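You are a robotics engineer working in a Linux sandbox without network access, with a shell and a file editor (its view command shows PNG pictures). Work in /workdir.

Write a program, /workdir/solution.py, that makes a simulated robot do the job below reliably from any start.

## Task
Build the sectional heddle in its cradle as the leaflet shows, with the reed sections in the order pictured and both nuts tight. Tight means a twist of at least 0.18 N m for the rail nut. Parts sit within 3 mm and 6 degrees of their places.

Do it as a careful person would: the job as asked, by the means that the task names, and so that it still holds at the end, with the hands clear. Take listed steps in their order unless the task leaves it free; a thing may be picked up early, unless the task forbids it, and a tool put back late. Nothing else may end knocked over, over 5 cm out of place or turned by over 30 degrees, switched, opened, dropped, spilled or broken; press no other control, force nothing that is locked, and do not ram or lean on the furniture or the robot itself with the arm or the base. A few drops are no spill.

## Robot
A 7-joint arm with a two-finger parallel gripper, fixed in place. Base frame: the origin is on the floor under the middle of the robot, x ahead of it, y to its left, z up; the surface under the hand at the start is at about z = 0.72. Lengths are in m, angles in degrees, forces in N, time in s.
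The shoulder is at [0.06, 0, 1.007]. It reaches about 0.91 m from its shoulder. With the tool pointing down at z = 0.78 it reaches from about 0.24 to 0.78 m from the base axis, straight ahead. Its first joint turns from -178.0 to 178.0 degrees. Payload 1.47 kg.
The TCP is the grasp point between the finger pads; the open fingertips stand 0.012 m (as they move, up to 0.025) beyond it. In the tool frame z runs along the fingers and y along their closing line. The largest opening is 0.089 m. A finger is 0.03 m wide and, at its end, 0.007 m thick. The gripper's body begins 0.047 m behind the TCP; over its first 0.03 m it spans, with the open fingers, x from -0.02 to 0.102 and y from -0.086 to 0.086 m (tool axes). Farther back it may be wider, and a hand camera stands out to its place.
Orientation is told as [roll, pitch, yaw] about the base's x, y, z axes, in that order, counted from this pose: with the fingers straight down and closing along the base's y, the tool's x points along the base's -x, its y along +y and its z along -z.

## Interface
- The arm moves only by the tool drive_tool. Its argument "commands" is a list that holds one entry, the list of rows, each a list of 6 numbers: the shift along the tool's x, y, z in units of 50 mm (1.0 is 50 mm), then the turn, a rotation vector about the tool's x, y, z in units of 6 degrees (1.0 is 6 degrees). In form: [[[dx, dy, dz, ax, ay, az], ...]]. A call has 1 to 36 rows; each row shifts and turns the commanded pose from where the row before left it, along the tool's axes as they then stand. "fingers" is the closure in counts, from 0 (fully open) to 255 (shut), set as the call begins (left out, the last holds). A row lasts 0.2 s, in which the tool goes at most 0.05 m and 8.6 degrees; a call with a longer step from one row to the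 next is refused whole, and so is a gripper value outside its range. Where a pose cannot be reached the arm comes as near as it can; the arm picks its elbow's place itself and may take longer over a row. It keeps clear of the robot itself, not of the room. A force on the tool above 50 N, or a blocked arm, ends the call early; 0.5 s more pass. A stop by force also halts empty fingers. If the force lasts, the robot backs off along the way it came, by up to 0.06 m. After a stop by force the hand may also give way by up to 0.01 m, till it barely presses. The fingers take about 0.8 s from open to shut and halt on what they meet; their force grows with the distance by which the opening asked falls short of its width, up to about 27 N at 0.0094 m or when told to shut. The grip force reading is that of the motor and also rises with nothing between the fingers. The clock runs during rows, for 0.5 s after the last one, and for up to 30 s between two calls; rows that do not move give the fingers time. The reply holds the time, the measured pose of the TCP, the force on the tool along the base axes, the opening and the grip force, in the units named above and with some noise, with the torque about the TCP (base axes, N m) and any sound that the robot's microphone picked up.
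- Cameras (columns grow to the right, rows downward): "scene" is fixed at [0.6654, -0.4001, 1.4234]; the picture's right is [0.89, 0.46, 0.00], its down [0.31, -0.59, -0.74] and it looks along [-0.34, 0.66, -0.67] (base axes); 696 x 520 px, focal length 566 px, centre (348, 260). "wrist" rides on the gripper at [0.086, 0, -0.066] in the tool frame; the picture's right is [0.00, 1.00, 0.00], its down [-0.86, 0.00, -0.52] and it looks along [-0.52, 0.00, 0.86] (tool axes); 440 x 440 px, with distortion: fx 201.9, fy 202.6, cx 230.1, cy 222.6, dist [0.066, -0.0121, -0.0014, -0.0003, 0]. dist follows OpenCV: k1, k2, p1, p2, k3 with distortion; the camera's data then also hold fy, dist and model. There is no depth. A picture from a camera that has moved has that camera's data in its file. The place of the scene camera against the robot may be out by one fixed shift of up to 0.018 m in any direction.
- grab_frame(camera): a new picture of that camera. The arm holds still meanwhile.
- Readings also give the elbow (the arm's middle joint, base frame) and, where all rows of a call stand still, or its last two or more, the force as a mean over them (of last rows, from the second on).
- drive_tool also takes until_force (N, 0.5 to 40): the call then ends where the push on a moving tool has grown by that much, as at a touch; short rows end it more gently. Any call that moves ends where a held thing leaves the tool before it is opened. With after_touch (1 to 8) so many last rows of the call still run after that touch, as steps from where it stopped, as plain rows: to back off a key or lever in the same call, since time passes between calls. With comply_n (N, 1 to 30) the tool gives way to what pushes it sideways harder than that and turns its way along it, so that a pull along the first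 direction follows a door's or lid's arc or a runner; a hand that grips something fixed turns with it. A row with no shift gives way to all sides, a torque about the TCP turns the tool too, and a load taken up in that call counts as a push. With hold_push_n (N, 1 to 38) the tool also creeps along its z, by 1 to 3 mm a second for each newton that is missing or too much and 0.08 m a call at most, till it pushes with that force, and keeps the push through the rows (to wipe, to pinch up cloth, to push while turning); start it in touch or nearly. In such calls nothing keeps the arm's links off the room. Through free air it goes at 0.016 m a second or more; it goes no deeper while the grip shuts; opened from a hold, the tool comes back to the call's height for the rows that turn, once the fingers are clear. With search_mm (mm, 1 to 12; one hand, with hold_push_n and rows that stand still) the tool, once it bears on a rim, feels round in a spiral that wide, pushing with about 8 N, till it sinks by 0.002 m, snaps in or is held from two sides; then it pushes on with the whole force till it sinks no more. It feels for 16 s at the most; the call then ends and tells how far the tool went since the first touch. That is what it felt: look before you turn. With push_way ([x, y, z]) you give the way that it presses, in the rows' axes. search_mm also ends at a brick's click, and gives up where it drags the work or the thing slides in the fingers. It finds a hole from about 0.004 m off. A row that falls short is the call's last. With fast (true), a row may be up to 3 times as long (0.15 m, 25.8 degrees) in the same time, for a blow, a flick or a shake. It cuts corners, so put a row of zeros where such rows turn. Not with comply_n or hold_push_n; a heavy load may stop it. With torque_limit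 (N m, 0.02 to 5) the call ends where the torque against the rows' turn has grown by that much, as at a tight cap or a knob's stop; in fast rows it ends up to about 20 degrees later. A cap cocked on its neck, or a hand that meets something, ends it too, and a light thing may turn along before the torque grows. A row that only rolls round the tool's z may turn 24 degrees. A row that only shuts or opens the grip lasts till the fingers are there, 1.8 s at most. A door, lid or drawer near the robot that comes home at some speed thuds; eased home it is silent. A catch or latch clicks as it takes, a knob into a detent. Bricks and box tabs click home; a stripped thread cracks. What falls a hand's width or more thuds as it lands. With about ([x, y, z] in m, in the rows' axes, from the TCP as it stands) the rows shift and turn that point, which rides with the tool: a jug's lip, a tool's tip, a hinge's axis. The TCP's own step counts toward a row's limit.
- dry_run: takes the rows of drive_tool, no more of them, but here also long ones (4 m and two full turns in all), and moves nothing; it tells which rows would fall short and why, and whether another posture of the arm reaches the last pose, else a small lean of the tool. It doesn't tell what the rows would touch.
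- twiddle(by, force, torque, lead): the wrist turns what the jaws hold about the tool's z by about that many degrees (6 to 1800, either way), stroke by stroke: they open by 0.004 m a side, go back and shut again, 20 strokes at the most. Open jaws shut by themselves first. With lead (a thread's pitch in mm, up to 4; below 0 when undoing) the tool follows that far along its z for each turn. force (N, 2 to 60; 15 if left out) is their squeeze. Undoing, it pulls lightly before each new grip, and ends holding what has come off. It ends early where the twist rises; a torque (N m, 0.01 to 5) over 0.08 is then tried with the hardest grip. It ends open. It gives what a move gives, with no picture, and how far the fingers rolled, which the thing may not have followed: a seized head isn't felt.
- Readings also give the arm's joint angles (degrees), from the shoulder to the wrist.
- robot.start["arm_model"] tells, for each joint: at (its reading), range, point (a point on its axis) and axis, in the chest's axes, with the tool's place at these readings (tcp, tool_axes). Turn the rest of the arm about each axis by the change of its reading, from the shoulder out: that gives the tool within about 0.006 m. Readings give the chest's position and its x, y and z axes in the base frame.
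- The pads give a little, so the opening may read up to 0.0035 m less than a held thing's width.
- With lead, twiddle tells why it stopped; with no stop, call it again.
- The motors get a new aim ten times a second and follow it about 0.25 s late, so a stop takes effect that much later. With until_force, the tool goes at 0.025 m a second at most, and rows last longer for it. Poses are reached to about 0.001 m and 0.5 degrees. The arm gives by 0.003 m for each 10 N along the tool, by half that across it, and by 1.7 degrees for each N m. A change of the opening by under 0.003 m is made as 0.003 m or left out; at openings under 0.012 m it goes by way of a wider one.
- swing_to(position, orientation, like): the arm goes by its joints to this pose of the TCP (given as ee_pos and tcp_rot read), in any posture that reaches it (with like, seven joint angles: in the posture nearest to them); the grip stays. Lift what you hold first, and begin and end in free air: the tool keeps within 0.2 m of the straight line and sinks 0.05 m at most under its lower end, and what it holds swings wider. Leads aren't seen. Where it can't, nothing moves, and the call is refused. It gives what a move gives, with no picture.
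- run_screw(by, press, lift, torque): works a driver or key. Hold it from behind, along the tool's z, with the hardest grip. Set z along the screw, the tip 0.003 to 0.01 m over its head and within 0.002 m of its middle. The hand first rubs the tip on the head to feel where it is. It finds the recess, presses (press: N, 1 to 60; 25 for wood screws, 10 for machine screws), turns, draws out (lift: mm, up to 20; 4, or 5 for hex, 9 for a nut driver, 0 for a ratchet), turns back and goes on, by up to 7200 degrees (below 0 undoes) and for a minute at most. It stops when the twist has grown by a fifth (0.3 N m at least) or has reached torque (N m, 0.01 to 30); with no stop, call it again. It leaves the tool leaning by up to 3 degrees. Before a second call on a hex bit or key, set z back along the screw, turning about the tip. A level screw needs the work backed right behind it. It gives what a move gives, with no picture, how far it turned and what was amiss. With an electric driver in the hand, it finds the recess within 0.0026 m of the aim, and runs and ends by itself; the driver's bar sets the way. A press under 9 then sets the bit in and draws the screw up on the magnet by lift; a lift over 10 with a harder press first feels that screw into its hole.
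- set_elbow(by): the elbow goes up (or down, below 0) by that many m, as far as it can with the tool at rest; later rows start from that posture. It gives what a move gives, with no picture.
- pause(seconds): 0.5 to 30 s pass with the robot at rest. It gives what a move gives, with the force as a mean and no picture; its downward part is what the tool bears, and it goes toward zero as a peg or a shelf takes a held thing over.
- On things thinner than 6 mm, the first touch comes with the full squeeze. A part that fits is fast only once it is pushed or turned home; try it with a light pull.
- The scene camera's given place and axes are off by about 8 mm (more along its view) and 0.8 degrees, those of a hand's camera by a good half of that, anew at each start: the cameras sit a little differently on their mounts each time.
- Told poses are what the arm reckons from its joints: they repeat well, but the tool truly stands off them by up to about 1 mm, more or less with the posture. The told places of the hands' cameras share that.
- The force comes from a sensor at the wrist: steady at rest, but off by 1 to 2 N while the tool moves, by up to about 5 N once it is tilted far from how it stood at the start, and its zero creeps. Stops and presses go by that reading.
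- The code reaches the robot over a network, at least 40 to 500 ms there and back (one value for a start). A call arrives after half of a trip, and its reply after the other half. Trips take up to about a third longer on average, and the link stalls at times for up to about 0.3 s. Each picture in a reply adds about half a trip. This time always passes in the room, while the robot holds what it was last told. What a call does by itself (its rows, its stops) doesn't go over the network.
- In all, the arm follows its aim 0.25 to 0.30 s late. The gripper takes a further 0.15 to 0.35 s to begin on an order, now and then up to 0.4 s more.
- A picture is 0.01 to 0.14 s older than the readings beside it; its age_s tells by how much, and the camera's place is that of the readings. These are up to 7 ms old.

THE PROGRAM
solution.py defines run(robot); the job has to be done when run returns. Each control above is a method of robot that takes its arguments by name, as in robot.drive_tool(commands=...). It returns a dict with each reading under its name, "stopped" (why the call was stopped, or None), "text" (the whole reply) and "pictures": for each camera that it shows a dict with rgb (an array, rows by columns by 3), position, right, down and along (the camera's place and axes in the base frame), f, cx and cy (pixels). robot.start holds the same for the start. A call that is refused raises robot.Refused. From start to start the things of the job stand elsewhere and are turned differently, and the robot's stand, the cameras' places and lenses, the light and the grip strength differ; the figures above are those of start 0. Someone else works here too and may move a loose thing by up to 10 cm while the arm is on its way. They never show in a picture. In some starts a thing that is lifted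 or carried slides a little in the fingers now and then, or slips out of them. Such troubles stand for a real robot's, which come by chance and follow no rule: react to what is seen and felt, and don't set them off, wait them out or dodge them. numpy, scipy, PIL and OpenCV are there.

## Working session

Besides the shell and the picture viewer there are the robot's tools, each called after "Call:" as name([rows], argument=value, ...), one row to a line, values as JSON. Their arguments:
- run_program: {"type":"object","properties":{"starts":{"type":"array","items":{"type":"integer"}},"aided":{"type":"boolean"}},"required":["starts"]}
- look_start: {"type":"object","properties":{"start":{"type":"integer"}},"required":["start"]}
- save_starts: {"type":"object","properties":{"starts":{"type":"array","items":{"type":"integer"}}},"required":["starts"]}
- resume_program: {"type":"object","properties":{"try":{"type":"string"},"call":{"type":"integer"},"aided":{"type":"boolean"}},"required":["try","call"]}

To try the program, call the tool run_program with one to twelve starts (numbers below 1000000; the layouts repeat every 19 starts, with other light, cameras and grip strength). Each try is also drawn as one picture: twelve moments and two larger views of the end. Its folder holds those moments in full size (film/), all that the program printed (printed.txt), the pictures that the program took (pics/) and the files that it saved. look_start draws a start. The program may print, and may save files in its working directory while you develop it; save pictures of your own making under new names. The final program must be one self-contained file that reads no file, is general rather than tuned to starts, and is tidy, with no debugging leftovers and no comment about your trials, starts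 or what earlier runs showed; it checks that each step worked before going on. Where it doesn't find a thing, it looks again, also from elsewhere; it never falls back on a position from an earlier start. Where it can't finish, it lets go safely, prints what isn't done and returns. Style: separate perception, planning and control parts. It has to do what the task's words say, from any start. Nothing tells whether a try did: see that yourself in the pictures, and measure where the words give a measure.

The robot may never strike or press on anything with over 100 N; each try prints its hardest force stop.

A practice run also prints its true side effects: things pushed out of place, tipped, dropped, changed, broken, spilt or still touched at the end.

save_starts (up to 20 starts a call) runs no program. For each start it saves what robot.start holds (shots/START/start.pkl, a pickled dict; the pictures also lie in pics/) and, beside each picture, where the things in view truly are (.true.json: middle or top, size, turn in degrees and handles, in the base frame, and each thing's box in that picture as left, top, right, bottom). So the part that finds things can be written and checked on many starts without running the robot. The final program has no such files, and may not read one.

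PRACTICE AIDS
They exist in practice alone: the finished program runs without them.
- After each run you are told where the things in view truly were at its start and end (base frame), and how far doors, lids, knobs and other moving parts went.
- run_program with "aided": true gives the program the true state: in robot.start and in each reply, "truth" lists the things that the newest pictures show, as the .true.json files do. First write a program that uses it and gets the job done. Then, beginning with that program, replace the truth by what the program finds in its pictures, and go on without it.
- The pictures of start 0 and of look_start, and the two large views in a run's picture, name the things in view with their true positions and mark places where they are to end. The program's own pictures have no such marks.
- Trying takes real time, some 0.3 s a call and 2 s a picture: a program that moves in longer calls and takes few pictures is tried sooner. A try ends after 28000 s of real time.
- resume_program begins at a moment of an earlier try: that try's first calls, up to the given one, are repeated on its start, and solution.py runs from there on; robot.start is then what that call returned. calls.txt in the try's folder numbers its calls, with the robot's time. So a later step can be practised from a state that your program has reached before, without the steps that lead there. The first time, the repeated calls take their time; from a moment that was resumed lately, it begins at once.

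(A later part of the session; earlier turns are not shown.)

```bash
cd /workdir && cat src/f_control.py src/g_job.py
```

```text
# ======================================================================================
# Control: the arm
# ======================================================================================

STROKE = 110 * DEG


class Setback(Exception):
    """A step did not work out and has to be tried afresh."""


class Arm:
    """Moves the hand in base coordinates and takes pictures."""

    def __init__(self, robot):
        self.robot, self.reply = robot, robot.start
        self.kinematics = Kinematics(robot.start)
        self.hand_camera, self.room_camera = Camera(True), Camera(False)
        self.aim, self.held_width = self.pose, None

    @property
    def pose(self):
        axes = Rotation.from_euler("xyz", self.reply["tcp_rot"], degrees=True).as_matrix()
        return frame(axes @ TOOL_DOWN[:3, :3], self.reply["ee_pos"])

    @property
    def gap(self):
        return float(np.clip(self.reply["finger_gap"], 0, FULL_OPENING))

    @property
    def holding(self):
        return self.held_width is not None and abs(self.gap - self.held_width) < 3.5 * MM

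    def drive(self, rows, **options):
        """One call. Tells whether it was stopped, and raises if that was not asked for or the load is gone."""
        self.reply = self.robot.drive_tool(commands=[np.round(rows, 6).tolist()], **options)
        stopped = self.reply["stopped"]
        if self.held_width and not self.holding:
            self.aim = self.pose
            raise Setback("the part is not in the fingers")
        if stopped and not {"until_force", "hold_push_n", "torque_limit"} & set(options):
            self.aim = self.pose
            raise Setback(f"the move ended early ({stopped})")
        return bool(stopped)

    def follow(self, path, rest=0, **options):
        """Drives through the poses, one a row, then stands for some rows. Tells whether a touch ended it."""
        path = list(path)
        path += [path[-1] if path else self.aim] * rest
        while path:
            chunk, path = path[:36], path[36:]
            touched = self.drive([untwist(inv(a) @ b) / spreads(50, 50, 50, 6, 6, 6)
                                  for a, b in zip([self.aim] + chunk, chunk)], **options)
            start, self.aim = self.aim, chunk[-1]
            if touched:
                way = unit(self.aim[:3, 3] - start[:3, 3])
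                self.aim = shift(*(way * (way @ (self.pose - self.aim)[:3, 3]))) @ self.aim
            miss = untwist(inv(self.aim) @ self.pose)
            if norm(miss[:3]) > 6 * MM or norm(miss[3:]) > 2.5 * DEG:
                self.aim = self.pose
            if touched:
                return True
        return False

    def spin_to(self, target):
        """The turn about the vertical that leads to the target, the way round that the last joint allows."""
        spin = wrap(heading(target) - heading(self.aim))
        joints, now = self.kinematics.solve(target), np.array(self.reply["joint angles"]) * DEG
        if joints is not None and distance(self.aim, target) + abs(spin) * 0.1 > 0.03:
            expected = (joints - now) @ [1, 0, np.cos(now[1]), 0, 0, 0, -1]
            spin += 2 * np.pi * np.round((expected - spin) / (2 * np.pi))
        return spin

    def move(self, target, step=0.01, rest=0):
        self.follow(line(self.aim, target, step, wrap(heading(target) - heading(self.aim))), rest)

    def rise(self, height, rest=0):
        self.move(shift(z=height) @ self.aim, 0.015, rest)

    def feel(self, targets, force, rest=0):
        """Slow straight moves that end at a touch. Tells whether they did."""
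        path = []
        for start, end in zip([self.aim] + targets, targets):
            count = int(np.ceil(distance(start, end) / (5 * MM)))
            path += poses_along(start, end, wrap(heading(end) - heading(start)), np.arange(1, count + 1) / count)
        return self.follow(path, rest, until_force=force)

    def sink(self, depth, force, rest=0):
        return self.feel([shift(z=-depth) @ self.aim], force, rest)

    def open(self, gap):
        counts = np.interp(gap / MM, [0, 18.8, 29.6, 36.8, 54, 71.6, 88.8], [255, 200, 170, 150, 100, 50, 0])
        self.held_width = None
        self.follow([], 3, fingers=int(round(counts)))

    def close(self, width):
        self.held_width = width
        self.follow([], 5, fingers=255)

    def twiddle(self, torque, pitch):
        """Turns a nut down its thread for a while, stroke by stroke."""
        self.held_width = None
        self.reply = self.robot.twiddle(by=1800, force=15, torque=torque, lead=pitch / MM)
        self.aim = self.pose

    def roll(self, angle, rows, **options):
        return self.follow([self.aim @ turn("z", angle * (k + 1) / rows) for k in range(rows)], **options)

    def wring(self, width, torque):
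        """One slow clockwise stroke with the hardest grip. Tells whether the torque was reached."""
        back = -(STROKE / 2 + self.reply["joint angles"][6] * DEG)
        self.roll(back, 1 + int(abs(back) / (20 * DEG)), rest=2)
        self.close(width)
        reached = self.roll(STROKE, 36, torque_limit=torque)
        self.open(width + 12 * MM)
        return reached

    def swing(self, target):
        """Goes to a pose in free air and arrives with the elbow up."""
        joints = self.kinematics.solve(target)
        angles = Rotation.from_matrix(target[:3, :3] @ TOOL_DOWN[:3, :3].T).as_euler("xyz", degrees=True)
        try:
            if joints is not None:
                self.reply = self.robot.swing_to(position=target[:3, 3].tolist(), orientation=angles.tolist(),
                                                 like=(joints / DEG).tolist())
                self.aim = self.pose
        except self.robot.Refused:
            pass
        self.follow(line(self.aim, target, 0.03, self.spin_to(target)), 1)

    def raise_elbow(self):
        """The elbow wanders sideways over many moves; this puts it back on top."""
        if abs(self.reply["joint angles"][2]) > 30:
            print("   elbow", self.reply["joint angles"], self.reply["elbow"], self.reply["ee_pos"])  # DEV
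            self.reply = self.robot.set_elbow(by=0.3)
            print("   elbow", self.reply["joint angles"], self.reply["elbow"], self.reply["ee_pos"], self.reply["time"])  # DEV

    def look(self):
        """A picture from the hand. The moves that follow are reckoned from the pose that it tells."""
        view = View(self.robot.grab_frame(camera="wrist")["pictures"]["wrist"], self.hand_camera, self.gap)
        self.aim = view.tool
        return view

    def look_from_room(self):
        return View(self.robot.grab_frame(camera="scene")["pictures"]["scene"], self.room_camera, self.gap, self.pose)


# ======================================================================================
# Control: handling the parts
# ======================================================================================

HOVER, DRAG_FORCE = 3.5 * MM, 4
TIGHT_TORQUE, AMPLE_TORQUE, THREAD_PITCH = 0.18, 0.23, 1 * MM
NUDGES = [(0, 0, 0), (0, 0, 0), (1, 0, 0), (-1, 0, 0), (0, 1, 0), (0, -1, 0), (0, 0, 1), (0, 0, -1),
          (1, 1, 0), (-1, -1, 0), (1, -1, 0), (-1, 1, 0), (2, 0, 0), (-2, 0, 0)]


class Handler:
    """Picks parts up and fits them to their seats, by sight and by touch."""

    def __init__(self, arm, bench, planner):
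        self.arm, self.bench, self.planner = arm, bench, planner
        self.hold = self.way_back = None

    def travel(self, target, rest=4):
        """Goes over all things to the target, or to a pose straight above it."""
        arm = self.arm
        cloud = hand_cloud(round(arm.gap + 1 * MM, 3))
        if self.hold:
            cloud = np.vstack([cloud, moved(self.hold.part.pose, self.hold.part.shape.cloud) + (0, 0, 5 * MM)])
        step = 0.025 if self.hold else 0.033
        arm.follow(self.planner.terrain().route(arm.aim, target, arm.spin_to(target), cloud, step), rest)

    def tour(self, poses):
        """Takes a picture from each pose, or from as near to it as the arm gets."""
        views = []
        for pose in poses:
            self.travel(self.arm.kinematics.drawn_in(pose), rest=5)
            self.arm.raise_elbow()
            views.append(self.arm.look())
        return views

    def watch(self):
        view = self.arm.look()
        self.hold.update(view, self.bench.parts)
        return view

    def approach(self, part, grip):
        """Goes near the grip's pose on a part, and checks the part's place from there."""
        self.arm.open(grip.opening)
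        back = way_in(part.pose @ grip.tool)
        self.travel(shift(*back * 45 * MM) @ part.pose @ grip.tool)
        self.arm.raise_elbow()
        if not self.bench.confirm(part, [self.arm.look()], AT_KNOWN_HEIGHT):
            self.bench.parts.remove(part)
            raise Setback(f"the {part.name} is not where it was")
        near = shift(*back * 35 * MM) @ part.pose @ grip.tool
        self.arm.move(shift(z=max(0, self.arm.aim[2, 3] - near[2, 3] - 10 * MM)) @ near)
        return near

    def reach(self, part, grip):
        """Brings the open fingers round a part and closes them. A grip that fails is not tried again."""
        near, target = self.approach(part, grip), part.pose @ grip.tool
        try:
            if self.arm.feel([near, target], 6):
                if distance(self.arm.aim, target) > 2 * MM:
                    raise Setback(f"the fingers met something on the way to the {part.name}")
                self.arm.rise(1.5 * MM)
            self.arm.close(grip.width)
        except Setback:
            self.planner.failed_poses.append(target)
            self.bench.parts.remove(part)
            raise

    def pick(self, part, grip):
        arm = self.arm
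        self.reach(part, grip)
        cradle, socket = self.bench.shaped(CRADLE)[0], {REED: TENON, POST: PEG_HEIGHT}.get(part.shape, 0.0)
        home = Seat(part.name, part.shape, cradle, inv(cradle.pose) @ part.pose, socket * part.standing)
        self.way_back = Plan(part, grip, home, np.eye(4), np.eye(4))
        if home.guided and part.shape is POST:
            self.bench.parts.append(Part("peg", PEG, part.pose))
        view = arm.look()
        print("   closed", arm.gap, untwist(inv(part.pose @ grip.tool) @ view.tool) / U)  # DEV
        self.hold = Hold(part, grip, view.tool)
        self.hold.update(view, self.bench.parts)
        arm.rise(30 * MM, 3)
        self.watch()

    def aim(self, plan, offset, tolerance):
        """Looks and corrects till the held part is at this offset from its seat."""
        swivel = np.clip(tolerance / plan.part.shape.ends.max(), 0.15 * DEG, 0.6 * DEG)
        for gain in 1.0, 0.7, 0.7, 0.7, 0.7, None:
            view = self.watch()
            self.bench.confirm(plan.seat.base, [view], NEARLY_KNOWN)
            miss = untwist(inv(offset) @ plan.offset_at(view.tool))
            print("   miss", miss / U)  # DEV
            miss[3:] *= np.abs(miss[3:]) > [0.7 * DEG, max(swivel, 0.4 * DEG), swivel]
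            if gain is None or (norm(miss[:2]) < tolerance and abs(miss[2]) < 3 * tolerance and not miss[3:].any()):
                return
            place = plan.seat.pose @ offset
            self.arm.move(place @ inv(twist(gain * miss)) @ inv(place) @ view.tool, rest=2)

    def heights_left(self, plan):
        """How far the two ends of the held part are above its seat."""
        offset = plan.offset_at(self.watch().tool)
        print("   left", untwist(offset) / U, self.arm.reply["wrist_force"], self.arm.reply["ft_torque"])  # DEV
        return moved(offset, plan.part.shape.ends)[:, 2]

    def bring(self, plan):
        """Carries the held part to just over its seat. A long part keeps higher, as its ends may droop."""
        arm, height = self.arm, plan.seat.guided + 12 * MM + 0.09 * plan.part.shape.ends.max()
        self.travel(plan.tool_at(plan.aside @ shift(z=height)))
        reached = plan.offset_at(arm.aim)[2, 3]
        if reached > height + 20 * MM:
            self.aim(plan, plan.aside @ shift(z=reached), 1.5 * MM)
            arm.feel([plan.tool_at(plan.aside @ shift(z=height))], 5, rest=2)
        self.bench.confirm(plan.seat.base, [self.watch()], AT_KNOWN_HEIGHT)
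        arm.move(plan.tool_at(shift(z=height - 5 * MM)))
        arm.move(plan.tool_at(shift(z=plan.seat.guided + HOVER)), rest=2)

    def enter(self, plan):
        """Feels the held part past the rim of its seat. Where it lands on the rim, it tries a little aside."""
        guided = plan.seat.guided
        for x, y, swivel in np.array(NUDGES) * (1.8 * MM if plan.part.shape is REED else 1.1 * MM):
            self.aim(plan, upright(x, y, guided + HOVER, swivel / STUD_X), 0.6 * MM)
            self.arm.sink(HOVER + 8 * MM, 5, rest=1)
            left = self.heights_left(plan)
            if left.max() <= guided - 4 * MM:
                return left.max()
            self.arm.rise(guided + HOVER - left.min(), 2)
        raise Setback(f"the {plan.part.name} does not go in")

    def insert(self, plan):
        """Fits the held part and presses it home; a nut goes as far as its thread. Tells the height left."""
        self.bring(plan)
        left = self.enter(plan)
        for force in 6, 12, 20:
            self.arm.sink(left + 5 * MM, force)
            left = self.heights_left(plan).max()
            if plan.part.shape is NUT:
                return left
            if left < 2 * MM:
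                return 0.0
        raise Setback(f"the {plan.part.name} does not go home")

    def set_down(self, plan):
        """Lowers the held part on a spot that does not guide it. Tells the height left."""
        self.travel(shift(z=25 * MM) @ plan.tool_at())
        self.watch()
        self.arm.move(shift(z=max(20 * MM, self.arm.aim[2, 3] - plan.tool_at()[2, 3])) @ plan.tool_at())
        self.arm.feel([shift(z=-5 * MM) @ plan.tool_at()], 4)
        self.arm.rise(1 * MM)
        return 0.0

    def place(self, plan):
        left = self.insert(plan) if plan.seat.guided else self.set_down(plan)
        plan.part.pose, plan.part.held = shift(z=left) @ plan.seat.pose @ plan.turned, False
        self.hold = None

    def drag(self, drag):
        """Presses lightly on a part and takes it along. It has to be found anew afterwards."""
        arm, part = self.arm, drag.part
        near = self.approach(part, drag)
        arm.feel([near, shift(z=-6 * MM) @ part.pose @ drag.tool], DRAG_FORCE)
        self.bench.parts.remove(part)
        arm.follow(line(arm.aim, shift(*drag.way) @ arm.aim, 2.5 * MM), hold_push_n=DRAG_FORCE, push_way=(-arm.aim[2, :3]).tolist())
        arm.aim = arm.pose
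        arm.rise(40 * MM)

    def withdraw(self, part, grip):
        """Lets go, backs off and checks that the part has stayed."""
        self.arm.open(grip.opening)
        for rise in 45 * MM, 30 * MM:
            self.arm.rise(rise, 3)
            if self.bench.shows(part, [self.arm.look()]):
                return
        self.bench.parts.remove(part)
        raise Setback(f"the {part.name} did not stay in place")

    def wring_tight(self, grip):
        """Tells whether the nut is felt to be tight. Weak fingers slip short of the ample torque, but each
        further stroke still adds to the margin."""
        if not any(self.arm.wring(grip.width, TIGHT_TORQUE) for _ in range(6)):
            return False
        for _ in range(8):
            if self.arm.wring(grip.width, AMPLE_TORQUE):
                break
        return True

    def screw(self, nut, seat, grip):
        """Turns the nut between the fingers down till it is tight."""
        arm = self.arm
        for _ in range(6):
            arm.twiddle(AMPLE_TORQUE, THREAD_PITCH)
            print("   twiddle", arm.reply["fingers rolled"], arm.reply["strokes"])  # DEV
            nut.pose = seat.pose @ shift(z=1.5 * MM)
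            if not self.bench.confirm(nut, [arm.look()], ON_THREAD):
                raise Setback("the nut is not on its stud")
            print("   nut at", untwist(inv(seat.pose) @ nut.pose) / U, untwist(inv(seat.pose) @ arm.aim @ inv(grip.tool)) / U)  # DEV
            height = max(0.0, (inv(seat.pose) @ nut.pose)[2, 3])
            nut.pose = seat.pose @ shift(z=height)
            place = upright(*nut.pose[:3, 3], heading(arm.aim) - heading(grip.tool))
            arm.move(shift(z=1.5 * MM) @ place @ grip.tool, rest=2)
            if height < 1.5 * MM and self.wring_tight(grip):
                nut.pose, nut.tight = seat.pose, True
                return
        raise Setback("the nut does not get tight")

    def let_go(self):
        """Puts a part that is still held back where it came from, and frees the hand."""
        arm = self.arm
        try:
            if self.hold and arm.holding:
                arm.rise(0.0)
                self.place(self.way_back)
        except Setback:
            if arm.holding:
                arm.sink(0.2, 5)
        if self.hold:
            self.bench.parts.remove(self.hold.part)
        self.hold = None
        arm.open(min(max(arm.gap, arm.held_width or 0) + 12 * MM * bool(arm.held_width), FULL_OPENING))
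        arm.rise(max(0.0, self.bench.origin[2, 3] + 0.19 - arm.aim[2, 3]))


# ======================================================================================
# The job
# ======================================================================================

ROUNDS = 6


class Builder:
    def __init__(self, robot):
        self.arm = Arm(robot)
        self.bench = self.planner = self.handler = None

    def find_cradle(self):
        """Spots the cradle from the room's camera, or else from the hand at several bearings."""
        arm = self.arm
        cradle = spot_cradle(View(arm.robot.start["pictures"]["scene"], arm.room_camera, arm.gap, arm.pose))
        arm.rise(max(0, CRUISE_HEIGHT - arm.aim[2, 3]))
        for pose in lookout_poses():
            if cradle is None:
                arm.swing(pose)
                cradle = next((x for x in map(spot_cradle, (arm.look_from_room(), arm.look())) if x is not None), None)
        if cradle is None:
            raise Setback("the cradle is not in sight")
        first = survey_poses(cradle, 0)[0]
        arm.swing(arm.kinematics.drawn_in(shift(z=CRUISE_HEIGHT - first[2, 3]) @ first))
        self.bench = Bench(cradle)
        self.planner = Planner(arm.kinematics, self.bench)
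        self.handler = Handler(arm, self.bench, self.planner)

    def survey(self, variant):
        """Looks the table over, from other places for each variant, and takes stock."""
        self.bench.take_stock(self.handler.tour(survey_poses(self.bench.origin, variant)))
        print("survey", len(REC.log), untwist(self.arm.hand_camera.error) / U)  # DEV
        print([(part.name, *(untwist(inv(self.bench.origin) @ part.pose) / U)[[0, 1, 2]].round().astype(int).tolist(), round(float(getattr(part, "share", 0)), 2), *np.round(part.tint if part.shape is REED else []).astype(int).tolist()) for part in self.bench.parts])  # DEV
        if self.bench.missing():
            raise Setback("not found: " + ", ".join(self.bench.missing()))

    def carry_out(self, plan):
        print("   grip", plan.part.name, round(heading(inv(self.bench.origin) @ plan.part.pose @ plan.grip.tool) / DEG), round(heading(plan.turned @ plan.grip.tool) / DEG), round(plan.grip.tilt / DEG), plan.grip.tool[:3, 3] / MM, "to", untwist(inv(self.bench.origin) @ plan.seat.pose) / U)  # DEV
        self.handler.pick(plan.part, plan.grip)
        self.handler.place(plan)
        if plan.seat.guided and plan.grip in STRAIGHT_NUT_GRIPS:
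            self.handler.screw(plan.part, plan.seat, plan.grip)
        self.handler.withdraw(plan.part, plan.grip)

    def stage_nuts(self):
        """Moves nuts that could not be gripped straight at the end to where they can."""
        for nut in self.bench.loose("nut"):
            plan = self.planner.awkward(nut) and self.planner.relocation(nut, self.arm.aim)
            if plan:
                print("relocating", len(REC.log), plan.seat.on_base[:2, 3])  # DEV
                self.carry_out(plan)

    def fill(self, seat):
        """Takes one step toward filling the seat. A part that has fallen is seen to before its twin."""
        self.stage_nuts()
        print(seat.name, self.arm.reply["time"], len(REC.log))  # DEV
        for part in sorted(self.bench.loose(seat.name), key=lambda part: (part.standing, distance(part.pose, seat.pose))):
            print("fallen", untwist(inv(self.bench.origin) @ part.pose) / U) if not part.standing else None  # DEV
            step = self.planner.next_step(part, seat, self.arm.aim)
            if isinstance(step, Drag):
                print("drag", step.way @ self.bench.origin[:3, :3] / MM)  # DEV
                self.handler.drag(step)
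                raise Setback(f"the {part.name} had to be dragged clear")
            if step:
                return self.carry_out(step)
        raise Setback(f"no way was found to bring the {seat.name} to its place")

    def tighten(self, nut, seat):
        """Finishes a nut that is on its stud already."""
        grip = next(self.planner.usable(STRAIGHT_NUT_GRIPS, nut.pose, self.planner.terrain(nut)), [None])[0]
        if not grip:
            raise Setback("no way was found to grip the nut on its stud")
        self.handler.reach(nut, grip)
        self.handler.screw(nut, seat, grip)
        self.handler.withdraw(nut, grip)

    def undone(self):
        """The seats that still need work, in the leaflet's order, each with what sits there."""
        pairs = [(seat, self.bench.occupant(seat)) for seat in self.bench.seats()]
        return [(seat, part) for seat, part in pairs if not part or (part.shape is NUT and not part.tight)]

    def inspect(self):
        """The names of the heddle's parts that a last look does not bear out."""
        views = self.handler.tour(inspection_poses(self.bench.origin))
        self.arm.rise(80 * MM)
        return [seat.name for seat in self.bench.seats() if not self.bench.shows(self.bench.occupant(seat), views)]

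    def build(self):
        """Each round begins with a survey and goes on till the job is done or something goes wrong."""
        for variant in range(ROUNDS):
            try:
                if not self.bench or not self.bench.shaped(CRADLE):
                    self.find_cradle()
                self.survey(variant)
                while self.undone():
                    seat, part = self.undone()[0]
                    self.tighten(part, seat) if part else self.fill(seat)
                doubts = ", ".join(self.inspect())
                print(f"Fitted, but not borne out at the end: {doubts}." if doubts else "The heddle is built and tight.")
                return
            except Setback as setback:
                print(f"Setback: {setback}.")
                print(len(REC.log))  # DEV
                if self.handler:
                    self.handler.let_go()
        names = [seat.name for seat, _ in self.undone()] if self.bench and self.bench.seats() else ["everything"]
        print("Not done:", ", ".join(names) or "the last check")


def run(robot):
    Builder(robot).build()
```

```bash
cd /workdir && for f in dev/build.py dev/x_rec.py dev/x_res.py dev/x_one.py dev/brief.sh dev/show.sh dev/ed.py dev/lib.py dev/x_drop.py; do echo "=== $f"; cat $f; done; ls dev runs
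```

```text
=== dev/build.py
import sys,glob
src=''.join(open(f).read() for f in sorted(glob.glob('/workdir/src/*.py')))
if not sys.argv[1:]: src=''.join(l for l in src.splitlines(True) if not l.rstrip().endswith('# DEV'))
src=src.rstrip()+'\n'
for extra in sys.argv[1:]:
    src+='\n\n'+open(f'/workdir/dev/x_{extra}.py').read()
compile(src,'s','exec')
open('/workdir/solution.py','w').write(src)
print(len(src.splitlines()),'lines')
=== dev/x_rec.py
import pickle as _pk, time as _time, traceback as _tb
np.set_printoptions(precision=2,suppress=True,linewidth=220)
class _Rec:
    def __init__(s,robot):
        s._r=robot; s.start=robot.start; s.Refused=robot.Refused; s.log=[('start',{},robot.start)]
    def __getattr__(s,name):
        f=getattr(s._r,name)
        def call(**k):
            try: r=f(**k)
            except s.Refused as e:
                s.log.append((name,k,str(e))); print('   REFUSED',name,e); raise
            s.log.append((name,k,r))
            if r.get('stopped'): print('   [%d] %s stopped: %s F=%s'%(len(s.log)-1,name,r['stopped'],r.get('wrist_force')))
            return r
        return call
_run=run
def run(robot):
    rec=_Rec(robot); globals()['REC']=rec
    t=_time.process_time()
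    import io,contextlib
    out=io.StringIO()
    try:
        with contextlib.redirect_stdout(out): _run(rec)
    except Exception: print(_tb.format_exc()[-600:]); out.write(_tb.format_exc())
    open('out.txt','w').write(out.getvalue())
    print(' | '.join(l[:90] for l in out.getvalue().splitlines() if l.startswith(('Setback','The hed','Not done','Fitted'))))
    print('cpu',_time.process_time()-t,'calls',len(rec.log))
    _pk.dump(rec.log,open('log.pkl','wb'))
=== dev/x_res.py
_MODEL={'at': [75.61, 0.76, 1.64, 106.72, -0.03, 72.56, -102.82], 'range': [[-175.0, 175.0], [-116.0, 118.0], [-175.0, 175.0], [-3.0, 181.0], [-175.0, 175.0], [-95.0, 178.0], [-175.0, 175.0]], 'point': [[0.06, 0.0, 0.0], [0.06, 0.0, 0.0], [0.061, 0.0038, 0.293], [0.0725, 0.055, 0.2923], [0.1498, 0.3963, 0.2634], [0.1498, 0.3963, 0.2634], [0.1665, 0.4704, 0.1663]], 'axis': [[0.0, 0.0, 1.0], [-0.9686, 0.2485, 0.0], [0.0033, 0.0128, 0.9999], [-0.9754, 0.2207, 0.0004], [0.2104, 0.9304, -0.3003], [-0.9754, 0.2205, -0.0002], [0.0, -0.0006, -1.0]], 'slides': [False, False, False, False, False, False, False], 'tcp': [0.1665, 0.4703, 0.0165], 'tool_axes': [[-1.0, -0.0015, 0.0], [-0.0015, 1.0, -0.0006], [0.0, -0.0006, -1.0]]}
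_run0=run
class _Res:
    def __init__(s,robot):
        s._r=robot;s.Refused=robot.Refused
        s.start=dict(robot.pause(seconds=0.5));s.start['arm_model']=_MODEL;s.start['pictures']=robot.grab_frame(camera='scene')['pictures']
    def __getattr__(s,n): return getattr(s._r,n)
def run(robot): _run0(_Res(robot))
=== dev/x_one.py
_undone=Builder.undone
def _u(self):
    u=_undone(self)
    if not hasattr(self,'n0'): self.n0=len(u)
    return [] if len(u)<self.n0 and all(p.standing for p in self.bench.loose()) else u
Builder.undone=_u
Builder.inspect=lambda self:[]
=== dev/brief.sh
#!/bin/bash
# condensed log up to the n-th setback
/workdir/dev/show.sh $1 | awk -v N=${2:-9} '/^Setback/{n++} n<N || (n==N && /^Setback/)' | python3 -c "
import sys,re
out=''
for l in sys.stdin:
    l=l.rstrip();s=l.strip();w=s.split()
    if not w: continue
    if not l.startswith(' '):
        out+='\n'+(l[:100] if not l.startswith('[(') else 'stock '+' '.join(re.findall(r'\'(\w)\w* reed\', [-\d]+, [-\d]+, [-\d]+, ([\d.]+)',l).__repr__().replace('\'','').replace(',','').split()))
    elif w[0]=='miss': out+='.'
    elif w[0]=='hold':
        if 'SLID' in s: out+=' SLID'+re.search(r'\[.*?\]',s).group(0)
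    elif w[0]=='left': out+=' L'+re.search(r'\[.*?\]',s).group(0).replace('[ ','[').split(']')[0].split()[2].join('[]')
    elif w[0]=='confirm':
        v=float(re.search(r' ([\d.]+) \[',s).group(1))
        if v<.55: out+=' c(%s %.2f)'%(w[1],v)
    elif w[0]=='shows': out+=' shows '+re.search(r' ([\d.]+) \[',s).group(1)
    elif 'TOUCH' in s: out+=' T'+w[0]
    elif w[0] in('closed',): pass
    elif w[0]=='grip': out+=' g%s/%s/%s'%tuple(w[1:4])
    else: out+=' {'+s[:140]+'}'
print(out)
"
=== dev/show.sh
#!/bin/bash
sed 's/drive_tool stopped: stopped in row \([0-9]*\): the force on the tool changed by as much as was asked; the commanded pose now lies on the row.s line, as far along as the tool got/TOUCH \1/; s/  */ /g' /workdir/runs/$1/out.txt
=== dev/ed.py
def sub(f,a,b,n=1):
    f='/workdir/src/'+{'a':'a_head','b':'b_models','c':'c_vision','d':'d_scene','e':'e_plan','f':'f_control','g':'g_job'}[f]+'.py'
    s=open(f).read(); assert s.count(a)>=1,(f,a); open(f,'w').write(s.replace(a,b) if n==0 else s.replace(a,b,n))
def between(f,a,b,new):
    f='/workdir/src/'+{'a':'a_head','b':'b_models','c':'c_vision','d':'d_scene','e':'e_plan','f':'f_control','g':'g_job'}[f]+'.py'
    s=open(f).read(); i=s.index(a); j=s.index(b,i) if b else len(s); open(f,'w').write(s[:i]+new+s[j:])
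=== dev/lib.py
import sys,glob,pickle,json,os,time
sys.path.insert(0,'/workdir/dev')
from mont import mont
exec(compile(''.join(open(f).read() for f in sorted(glob.glob('/workdir/src/*.py'))),'/workdir/dev/_all.py','exec'))
open('/workdir/dev/_all.py','w').write(''.join(open(f).read() for f in sorted(glob.glob('/workdir/src/*.py'))))
np.set_printoptions(precision=2,suppress=True,linewidth=200)
def draw(view,parts,s=2,allparts=None,crop=None):
    im=cv2.resize(view.rgb,None,fx=s,fy=s,interpolation=cv2.INTER_CUBIC)
    for p in parts:
        for o in outlines(p,[view],allparts or parts):
            px,n,_=o.drawn();off,c=o.measure(1.)
            for q,f,k,w in zip(px,off,c,o.weights):
                col=(0,255,0) if abs(f)<.5 and k>2 else (0,200,255) if abs(f)<1 and k>2 else (255,0,255)
                cv2.circle(im,tuple(((q+.5)*s-.5).round().astype(int).tolist()),1 if s>2 else 0,col,-1)
    if crop is not None: im=im[crop[1]*s:crop[3]*s,crop[0]*s:crop[2]*s]
    return im
def pv(T): 
    v=untwist(T);return np.r_[v[:3]*1000,v[3:]/DEG]
def truth(start):
    L=[]
    for c in ['scene','wrist']:
        L+=[((t['name'],tuple(t['centre'])),t) for t in json.load(open(f'/workdir/shots/{start}/pics/000_{c}.true.json'))['things']]
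    return list(dict(L).values())
class Fake: pass
def load(run):
    L=pickle.load(open(f'/workdir/runs/{run}/log.pkl','rb'));r=Fake();r.start=L[0][2];arm=Arm(r);V={}
    for i,(n,k,rep) in enumerate(L):
        if isinstance(rep,str): continue
        if n=='grab_frame':
            c=k['camera'];V[i]=View(rep['pictures'][c],arm.hand_camera if c=='wrist' else arm.room_camera,arm.gap,arm.pose)
        elif 'ee_pos' in rep: arm.reply=rep
    return arm,L,V
=== dev/x_drop.py
import pickle as _pk2
def run(robot):
    rng=np.random.default_rng(int(abs(sum(robot.start['ee_pos']))*1e4))
    b=Builder(robot);b.find_cradle();b.survey(0);h=b.handler;arm=b.arm;cases=[]
    def drop(seat):
        for part in sorted(b.bench.loose(seat.name),key=lambda p:distance(p.pose,seat.pose)):
            plan=b.planner.fitting(part,seat,arm.aim)
            if plan: break
        else: return
        try:
            h.pick(part,plan.grip)
            target=plan.tool_at(plan.aside@shift(z=seat.guided+14*MM))
            cloud=np.vstack([hand_cloud(round(arm.gap+MM,3)),moved(part.pose,part.shape.cloud)+(0,0,5*MM)])
            path=b.planner.terrain().route(arm.aim,target,arm.spin_to(target),cloud,.025)
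            k=int(rng.uniform(.05,.8)*len(path));arm.follow(path[:k]);arm.held_width=None
            at=path[min(k+2,len(path)-1)]@part.pose
            arm.follow(path[k:k+5],2,fingers=int(np.interp(plan.grip.width/MM+5,[0,18.8,29.6,36.8],[255,200,170,150])))
        except Setback: at=arm.aim@part.pose if part.held else part.pose
        b.bench.parts.remove(part);h.hold=None;arm.held_width=None;arm.rise(max(0,.92-arm.aim[2,3]))
        arm.open(.06)
        a=len(REC.log);h.tour(survey_poses(b.bench.origin,len(cases)+1))
        cases.append(dict(name=part.name,at=at,first=a,last=len(REC.log),error=arm.hand_camera.error,origin=b.bench.origin,parts=[(p.name,p.pose,p.tint) for p in b.bench.parts]))
        _pk2.dump(cases,open('cases.pkl','wb'))
    if RAIL_ONLY: return drop(b.bench.seats()[0])
    b.fill(b.bench.seats()[0])
    chosen=set(rng.choice(6,3,replace=False)+1)
    for i in range(1,11):
        seat=b.bench.seats()[i]
        if i in chosen or i in(7,10) or (i==9 and rng.random()<.5): drop(seat)
        elif i<7:
            try: b.fill(seat)
            except Setback: h.let_go()
dev:
C_015_start25_170.pkl
C_019_start5_54.pkl
P_013_start0_0.pkl
P_013_start0_1.pkl
P_013_start0_2.pkl
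P_013_start0_3.pkl
P_013_start0_4.pkl
P_013_start3_0.pkl
P_013_start3_1.pkl
P_013_start3_2.pkl
P_013_start3_3.pkl
P_013_start3_4.pkl
P_013_start3_5.pkl
P_013_start5_0.pkl
P_013_start5_1.pkl
P_013_start5_2.pkl
P_013_start5_3.pkl
P_013_start5_4.pkl
P_013_start5_5.pkl
P_013_start8_0.pkl
P_013_start8_1.pkl
P_013_start8_2.pkl
P_013_start8_3.pkl
P_013_start8_4.pkl
P_014_start2_0.pkl
P_014_start5_0.pkl
P_014_start7_0.pkl
P_014_start8_0.pkl
_all.py
ba0.py
base0.py
brief.sh
build.py
cases.py
dims.py
ed.py
leaf.py
lib.py
mont.py
rect0.py
replay.py
show.sh
t_case.py
t_col.py
t_corr.py
t_cradle.py
t_det.py
t_drop.py
t_fall.py
t_flip.py
t_flip2.py
t_flip3.py
t_hand.py
t_hold.py
t_inh.py
t_leaf.py
t_map.py
t_mot.py
t_nut.py
t_nut2.py
t_off.py
t_plan.py
t_reach.py
t_reed.py
t_rp.py
t_slide.py
t_slips.py
t_stock.py
t_tilt.py
t_tint.py
t_v.py
t_why.py
vol.py
x_all.py
x_drag.py
x_drop.py
x_one.py
x_railonly.py
x_rec.py
x_res.py
x_survey.py
x_tw.py

runs:
002_start9
003_start0
004_start0
005_start0
006_start0
007_start1
007_start12
007_start18
007_start3
008_start3
009_start3
010_start3
011_start12
011_start18
011_start2
012_start1
012_start2
012_start4
012_start5
012_start6
012_start7
013_start0
013_start3
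013_start5
013_start8
014_start0
014_start2
014_start3
014_start5
014_start7
014_start8
015_start20
015_start22
015_start25
015_start27
015_start29
015_start30
015_start32
015_start33
015_start34
015_start35
016_start35
017_start35
018_start5
019_start5
020_start5
021_start20
```

```bash
cd /workdir && for s in 20 22 25 27 29 30 32 33 34 35; do echo "=== $s"; grep -E '^(Setback|The hed|Not done|Fitted)' runs/015_start$s/out.txt | cut -c1-140; cat runs/015_start$s/printed.txt | tail -3 | cut -c1-200; done; ls runs/015_start20
```

```text
=== 20
Setback: the part is not in the fingers.
Setback: the nut does not go in.
Setback: not found: grooved rail.
Not done: grooved rail, nut, nut
Setback: the part is not in the fingers. | Setback: the nut does not go in. | Setback: not found: grooved rail. | Not done: grooved rail, nut, nut
cpu 96.72534540599999 calls 491
=== 22
Setback: the yellow reed does not go home.
Setback: the part is not in the fingers.
Fitted, but not borne out at the end: blue reed, yellow reed, white reed.
Setback: the yellow reed does not go home. | Setback: the part is not in the fingers. | Fitted, but not borne out at the end: blue reed, yellow reed, white reed.
cpu 66.705034273 calls 467
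=== 25
Setback: the part is not in the fingers.
Setback: no way was found to bring the white reed to its place.
Setback: no way was found to bring the white reed to its place.
Not done: white reed, blue reed, post, post, grooved rail, nut, nut
Setback: the part is not in the fingers. | Setback: no way was found to bring the white reed to its place. | Setback: no way was found to bring the white reed to its place. | Not done: white reed, blu
cpu 46.386774453 calls 229
=== 27
Setback: no way was found to bring the nut to its place.
Setback: no way was found to bring the nut to its place.
Setback: no way was found to bring the nut to its place.
Not done: nut
Setback: no way was found to bring the nut to its place. | Setback: no way was found to bring the nut to its place. | Setback: no way was found to bring the nut to its place. | Not done: nut
cpu 60.024332301 calls 419
=== 29
Setback: the white reed is not where it was.
The heddle is built and tight.
Setback: the white reed is not where it was. | The heddle is built and tight.
cpu 56.948196378 calls 426
=== 30
Setback: the part is not in the fingers.
Setback: no way was found to bring the blue reed to its place.
Setback: no way was found to bring the blue reed to its place.
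Not done: blue reed, post, post, grooved rail, nut, nut
Setback: the part is not in the fingers. | Setback: no way was found to bring the blue reed to its place. | Setback: no way was found to bring the blue reed to its place. | Not done: blue reed, post, 
cpu 74.812155797 calls 247
=== 32
Setback: the part is not in the fingers.
Setback: the nut does not get tight.
Setback: the nut does not get tight.
Not done: nut, nut
Setback: the part is not in the fingers. | Setback: the nut does not get tight. | Setback: the nut does not get tight. | Not done: nut, nut
cpu 54.448841688 calls 421
=== 33
The heddle is built and tight.
The heddle is built and tight.
cpu 43.549510841 calls 363
=== 34
Setback: no way was found to bring the nut to its place.
Setback: no way was found to bring the nut to its place.
Setback: no way was found to bring the nut to its place.
Not done: nut, nut
Setback: no way was found to bring the nut to its place. | Setback: no way was found to bring the nut to its place. | Setback: no way was found to bring the nut to its place. | Not done: nut, nut
cpu 78.569409693 calls 323
=== 35
Setback: the nut does not get tight.
Setback: the nut does not get tight.
Setback: the nut does not get tight.
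Not done: nut, nut
Setback: the nut does not get tight. | Setback: the nut does not get tight. | Setback: the nut does not get tight. | Not done: nut, nut
cpu 54.494827468 calls 438
calls.txt
film
film.png
log.pkl
out.txt
pics
printed.txt
solution.py
```

```bash
cd /workdir && cat dev/t_slips.py dev/t_plan.py dev/t_fall.py dev/t_case.py dev/t_stock.py dev/cases.py dev/replay.py dev/t_rp.py
```

```text
import pickle,glob,numpy as np,sys
for f in sorted(glob.glob('/workdir/runs/0*/log.pkl')):
    run=f.split('/')[-2]
    if run[:3] in('013','014','016','017','018') or run[:3]<(sys.argv[1:] or ['0'])[0]: continue
    try: L=pickle.load(open(f,'rb'))
    except Exception: continue
    if len(L[0])!=3: continue
    close=None;prev=None
    for i,(n,k,r) in enumerate(L):
        if not isinstance(r,dict) or 'ee_pos' not in r: continue
        if k.get('fingers')==255: close=(i,r)
        s=r.get('stopped') or ''
        if close and ('left the' in s or 'leave' in s or 'lost' in s or 'slip' in s and n!='twiddle' or (n=='drive_tool' and 'fingers' not in k and prev['finger_gap']>.004 and r['finger_gap']<prev['finger_gap']-.004 and prev['grip_force']>10)):
            d=np.array(r['ee_pos'])-close[1]['ee_pos']
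            print(run,i,'w%.0f'%(close[1]['finger_gap']*1e3),'calls after close',i-close[0],'dt %.1f'%(r['time']-close[1]['time']),'moved xy %.0f z %.0f'%(np.hypot(*d[:2])*1e3,d[2]*1e3),len(k['commands'][0]),s[:60]);close=None
        prev=r
from lib import *
def bench_of(st):
    T=truth(st); g=lambda n:[t for t in T if t['name']==n]
    P=lambda t:upright(*t['centre'][:2],.72,t['yaw']*DEG)
    ps=g('end post');c=facing_robot(upright(*np.mean([p['centre'][:2] for p in ps],0),.72,ps[0]['yaw']*DEG))@shift(y=-.03) if len(ps)==2 else facing_robot(P(g('heddle cradle')[0])); b=Bench(c)
    b.parts=[Part('cradle',CRADLE,c),Part('leaflet',LEAFLET,c@shift(y=.143))]
    b.parts+=[Part('studded rail',STUDDED_RAIL,P(t)) for t in g('studded rail')]+[Part('grooved rail',GROOVED_RAIL,P(t)) for t in g('grooved rail')]
    b.parts+=[Part('nut',NUT,P(t)) for t in g('rail nut')]
    for s,cols in((-1,'yellow red blue white'),(1,'blue yellow red white')):
        b.parts+=[Part('rack',RACK,c@shift(s*.265,-.0224)),Part('post',POST,c@shift(s*.37,.03))]
        b.parts+=[Part(k+' reed',REED,c@shift(s*.265,-.0224+y,.003)) for k,y in zip(cols.split(),SLOT_YS)]
    return b
if __name__=='__main__':
  for st in map(int,sys.argv[1:] or range(19)):
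    b=bench_of(st);k=Kinematics(pickle.load(open(f'/workdir/shots/{st}/start.pkl','rb')));pl=Planner(k,b);hand=hand_pose(b.origin@shift(z=.2))
    out=[];t=time.time()
    def do(plan,tag):
        global hand
        if plan.part.shape is POST: b.parts.append(Part('peg',PEG,plan.part.pose))
        out.append('%s%s/%d/%d'%(tag,'' if not plan.grip.tilt else '*%d'%round(plan.grip.tilt/DEG),round(heading(inv(b.origin)@plan.part.pose@plan.grip.tool)/DEG/15)*15%360,round(heading(plan.turned@plan.grip.tool)/DEG)%360))
        plan.part.pose=plan.seat.pose@plan.turned;hand=plan.part.pose@plan.grip.tool
    for i in range(12):
        seat=b.seats()[i]
        for nut in b.loose('nut'):
            plan=pl.awkward(nut) and pl.relocation(nut,hand)
            if plan: do(plan,'MOVE%s->%s'%((moved(inv(b.origin),nut.pose[:3,3])[:2]*1000).round(),plan.seat.on_base[:2,3]*1000))
        for part in sorted(b.loose(seat.name),key=lambda p:distance(p.pose,seat.pose)):
            plan=pl.fitting(part,seat,hand)
            if plan: do(plan,seat.name[0]); break
        else: out.append('FAIL '+seat.name+str(len(b.loose(seat.name))))
    print(st,round(time.time()-t),' '.join(out),flush=True)
from cases import *
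def fallen_cases(runs):
  for run in runs:
    for k,c in enumerate(cases(run)):
        t=c['truth']
        if not t or t['tilt']==0: continue
        pose,d=pickle.load(open(f'/workdir/dev/P_{run}_{k}.pkl','rb'))
        if d>6: continue
        b=c['bench'];p=Part(c['name'],shape_of(c['name']),pose);p.pose=rested(p,b.origin);b.parts.append(p)
        kin=Kinematics(pickle.load(open(f'/workdir/shots/{run.split("start")[1]}/start.pkl','rb')))
        yield run,k,b,p,Planner(kin,b)
def say(pl,plan):
    o=inv(pl.bench.origin);out=''
    for T in plan.part.pose@plan.grip.tool,plan.seat.pose@plan.turned@plan.grip.tool:
        j=pl.kinematics.solve(T);t=pl.terrain(plan.part)
        out+=' (%d,%d) lean %d cam %+d roll %d room %d j5,6=%d,%d;'%(*(o@T)[:2,3]/MM,np.arccos(-T[2,2])/DEG,np.sign(T[2,0]),np.arcsin(T[2,1])/DEG,t.room(moved(T,plan.grip.cloud))/MM,*j[4:6]/DEG)
    return out+' w%d/%d z%d %s'%(plan.grip.width/MM,plan.grip.opening/MM,moved(plan.grip.tool,plan.grip.pads)[2]/MM,'UP' if lean(plan.seat.pose)<.1 else 'lying')
def simulate(tag,b,p,pl):
    seat=[s for s in b.seats() if s.name==p.name and not b.occupant(s)][0]
    for step in range(5):
        t0=time.time();plan=pl.next_step(p,seat,hand_pose(b.origin))
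        if isinstance(plan,Drag):
            print(tag,p.name,'%.0fs'%(time.time()-t0),'DRAG',(plan.way@b.origin[:3,:3]/MM).round(),'lean %d'%(np.arccos(-(p.pose@plan.tool)[2,2])/DEG),flush=True)
            p.pose=shift(*plan.way)@put_down(p.shape,p.pose,b.origin,np.abs(p.pose[2,:2 if p.shape in(REED,POST) else 3]).argmax());continue
        print(tag,p.name,'%.0fs'%(time.time()-t0),(plan.part.name if plan.part is not p else '')+say(pl,plan)+(' SEAT' if plan.seat is seat else '' if plan.seat.guided else ' table') if plan else ('none; usable',len(list(pl.usable(fallen_grips_for(p.shape),p.pose,pl.terrain(p))))),flush=True)
        if not plan or plan.part is p and lean(plan.seat.pose)<.1: break
        q=plan.part;q.pose=plan.seat.pose@plan.turned;q.pose=put_down(q.shape,q.pose,b.origin,np.abs(q.pose[2,:3]).argmax());q.pose=rested(q,b.origin)
if __name__=='__main__':
  for run,k,b,p,pl in fallen_cases(sys.argv[1:]):
    if p.shape is NUT:
        for s in b.seats()[:10]:
            if not b.occupant(s):
                for q in b.loose(s.name)[:1]: b.parts.remove(q)
                b.parts.append(Part(s.name,s.shape,s.pose))
    simulate(f'{run[-1]}.{k}',b,p,pl)
    if p.shape is NUT:
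        p.pose=b.origin@shift(-.33,-.09)@NUT.flip;simulate('flipped',b,p,pl)
"""t_case RUN first last : pickle views + bench before the survey"""
from replay import *
def case(run,first,last):
    import lib
    from cases import shape_of
    G,b=replay(run,first)
    arm,L,V=lib.load(run);arm.hand_camera.error=b.arm.hand_camera.error
    views=[V[i] for i in V if first<=i<=last and V[i].camera.on_hand]
    B=lib.Bench(b.bench.origin)
    for p in b.bench.parts:
        if not p.held: q=lib.Part(p.name,shape_of(p.name),p.pose);q.tint=p.tint;B.parts.append(q)
    pickle.dump((views,[(p.name,p.pose,p.tint) for p in B.parts],B.origin),open(f'/workdir/dev/C_{run}_{first}.pkl','wb'))
    print(run,len(views),B.missing())
if __name__=='__main__': case(sys.argv[1],int(sys.argv[2]),int(sys.argv[3]))
from cases import *
from lib import *
def bench_case(f):
    views,P,o=pickle.load(open(f,'rb'));b=Bench(o)
    for n,p,t in P: q=Part(n,shape_of(n),p);q.tint=t;b.parts.append(q)
    return views,b
if __name__=='__main__':
  import io,contextlib
  for f in sys.argv[1:]:
    views,b=bench_case(f);old=list(b.parts);t=time.time()
    with contextlib.redirect_stdout(io.StringIO()): b.take_stock(views)
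    print(f,'%.0fs'%(time.time()-t),b.missing(),[(p.name,(moved(inv(b.origin),p.centre)/MM).round(),round(lean(p.pose)/DEG),round(float(p.share),2),p.tint.round()) for p in b.parts if p not in old and p.tint is not None])
from lib import *
SH={'reed':REED,'post':POST,'nut':NUT,'cradle':CRADLE,'rack':RACK,'leaflet':LEAFLET,'peg':PEG,'studded rail':STUDDED_RAIL,'grooved rail':GROOVED_RAIL}
def shape_of(n): return SH.get(n) or SH[n.split()[-1]]
KEY={'post':'end post','nut':'rail nut'}
def cases(run):
    arm,L,V=load(run);C=pickle.load(open(f'/workdir/runs/{run}/cases.pkl','rb'));out=[]
    for c in C:
        arm.hand_camera.error=c['error'];b=Bench(c['origin'])
        for n,p,t in c['parts']:
            q=Part(n,shape_of(n),p);q.tint=t;b.parts.append(q)
        views=[V[i] for i in range(c['first'],c['last']) if i in V]
        T={}
        for i in range(c['first'],c['last']):
            for t in L[i][2].get('truth',[]) if isinstance(L[i][2],dict) else []:
                if KEY.get(c['name'],c['name']) in t['name']: T[tuple(np.round(t['centre'],2))]=t
        old=[o['truth'] for o in out if o['truth']]
        same=[moved(p.pose,p.shape.cloud.mean(0)) for p in b.parts if p.name==c['name']]+[np.array(o['centre']) for o in old]
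        T=[t for t in T.values() if all(norm(np.array(t['centre'])-s)>.02 for s in same)]
        out.append(dict(run=run,name=c['name'],at=c['at'],bench=b,views=views,truth=T[0] if T else None))
    return out
RUNS=[f'013_start{s}' for s in (0,3,5,8)]+[f'014_start{s}' for s in (0,2,5,7,8)]
def close_views(c,n=2,half=.085):
    p=np.array(c['truth']['centre']);ok=[]
    for v in c['views']:
        px=v.project(p[None])[0];d=norm(v.pose[:3,3]-p)
        if v.inside(px,50) and px[1]<330 and not v.hidden(p[None]+(0,0,.01),c['bench'].parts)[0]: ok.append((d,v,px))
    ok.sort(key=lambda x:x[0]);return ok[:n]
def crop(im,px,r,s=1,out=300):
    M=np.array([[1,0,-(px[0]-r)*s],[0,1,-(px[1]-r)*s]],float)*out/(2*r*s)
    return cv2.warpAffine(im,M,(out,out),flags=cv2.INTER_CUBIC)
if __name__=='__main__':
    ims=[];lab=[]
    for run in RUNS[:4]:
        for k,c in enumerate(cases(run)):
            t=c['truth'];o=inv(c['bench'].origin)
            if not t: print(run,k,c['name'],'no truth');continue
            print(run,k,c['name'],'at',moved(o,c['at'][:3,3])/MM,'->',moved(o,t['centre'])/MM,t['tilt'],t['foot_top_z'])
            if 'reed' in c['name']:
                cv=close_views(c)
                for d,v,px in (cv+cv)[:2]: ims.append(crop(v.rgb,px,.085*202/d));lab.append(f'{run[-1]}.{k}')
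    mont(ims,'/workdir/v/v.png',6,1,lab)
import pickle,sys,io,contextlib,copy,numpy as np,cv2,os
class Stop(BaseException): pass
class Replay:
    class Refused(Exception): pass
    def __init__(s,L,until,hook=None): s.L=L;s.i=0;s.start=L[0][2];s.until=until;s.log=[0];s.hook=hook
    def __getattr__(s,name):
        def call(**k):
            if s.hook: s.hook(s.i)
            s.i+=1;s.log.append(0)
            if s.i>s.until or s.i>=len(s.L): raise Stop
            n,kk,r=s.L[s.i]
            assert n==name,(s.i,n,name)
            if isinstance(r,str): raise s.Refused(r)
            return r
        return call
def replay(run,until,hook=None,src=None,quiet=True,patch=None):
    """runs the run's own solution on its log; returns (globals, builder)"""
    code=open(src or f'/workdir/runs/{run}/solution.py').read().split('import pickle as _pk')[0]
    G={'__name__':'sol'};exec(compile(code,src or f'/workdir/runs/{run}/solution.py','exec'),G)
    np.set_printoptions(precision=2,suppress=True,linewidth=220)
    L=pickle.load(open(f'/workdir/runs/{run}/log.pkl','rb'))
    r=Replay(L,until);G['REC']=r
    if patch: patch(G)
    b=G['Builder'](r)
    look=b.arm.look;b.views={}
    def look2(*a,**k):
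        v=look(*a,**k);b.views[r.i]=v;return v
    b.arm.look=look2
    r.hook=(lambda i:hook(i,b,G)) if hook else None
    try:
        with contextlib.redirect_stdout(io.StringIO() if quiet else sys.stdout): b.build()
    except Stop: pass
    return G,b
def draw(G,view,parts,s=2,allparts=None,crop=None):
    im=cv2.resize(view.rgb,None,fx=s,fy=s,interpolation=cv2.INTER_CUBIC)
    for p in parts:
        for o in G['outlines'](p,[view],allparts or parts):
            px,n,_=o.drawn();off,c=o.measure(1.)
            for q,f,k,w in zip(px,off,c,o.weights):
                col=(0,255,0) if abs(f)<.5 and k>2 else (0,200,255) if abs(f)<1 and k>2 else (255,0,255)
                cv2.circle(im,tuple(((q+.5)*s-.5).round().astype(int).tolist()),2 if s>5 else 1 if s>2 else 0,col,-1)
    if crop is not None: im=im[crop[1]*s:crop[3]*s,crop[0]*s:crop[2]*s]
    return im
from replay import *
run=sys.argv[1];crop=[int(a) for a in sys.argv[2].split(',')];idx=[int(a) for a in sys.argv[3:]];ims=[]
L=pickle.load(open(f"/workdir/runs/{run}/log.pkl","rb"));idx=[next(j for j in range(i,len(L)) if L[j][0]=="grab_frame") for i in idx];del L
s=max(1,min(int(1500/min(len(idx),4)/(crop[2]-crop[0])),int(1100/(crop[3]-crop[1]))))
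def hook(i,b,G):
    if i in idx:
        ims.append(draw(G,b.views[i],b.bench.parts,s,crop=crop))
        if b.handler and b.handler.hold: print(i,b.handler.hold.part.name,G["untwist"](b.handler.hold.part.pose@G['TOOL_DOWN'])/G['spreads'](1,1,1,1,1,1),file=sys.stderr)
replay(run,max(idx),hook)
while len(ims)>4 and len(ims)%4: ims.append(ims[0]*0)
cv2.imwrite('/workdir/v/v.png',np.vstack([np.hstack(ims[k:k+4]) for k in range(0,len(ims),4)])[...,::-1])
```

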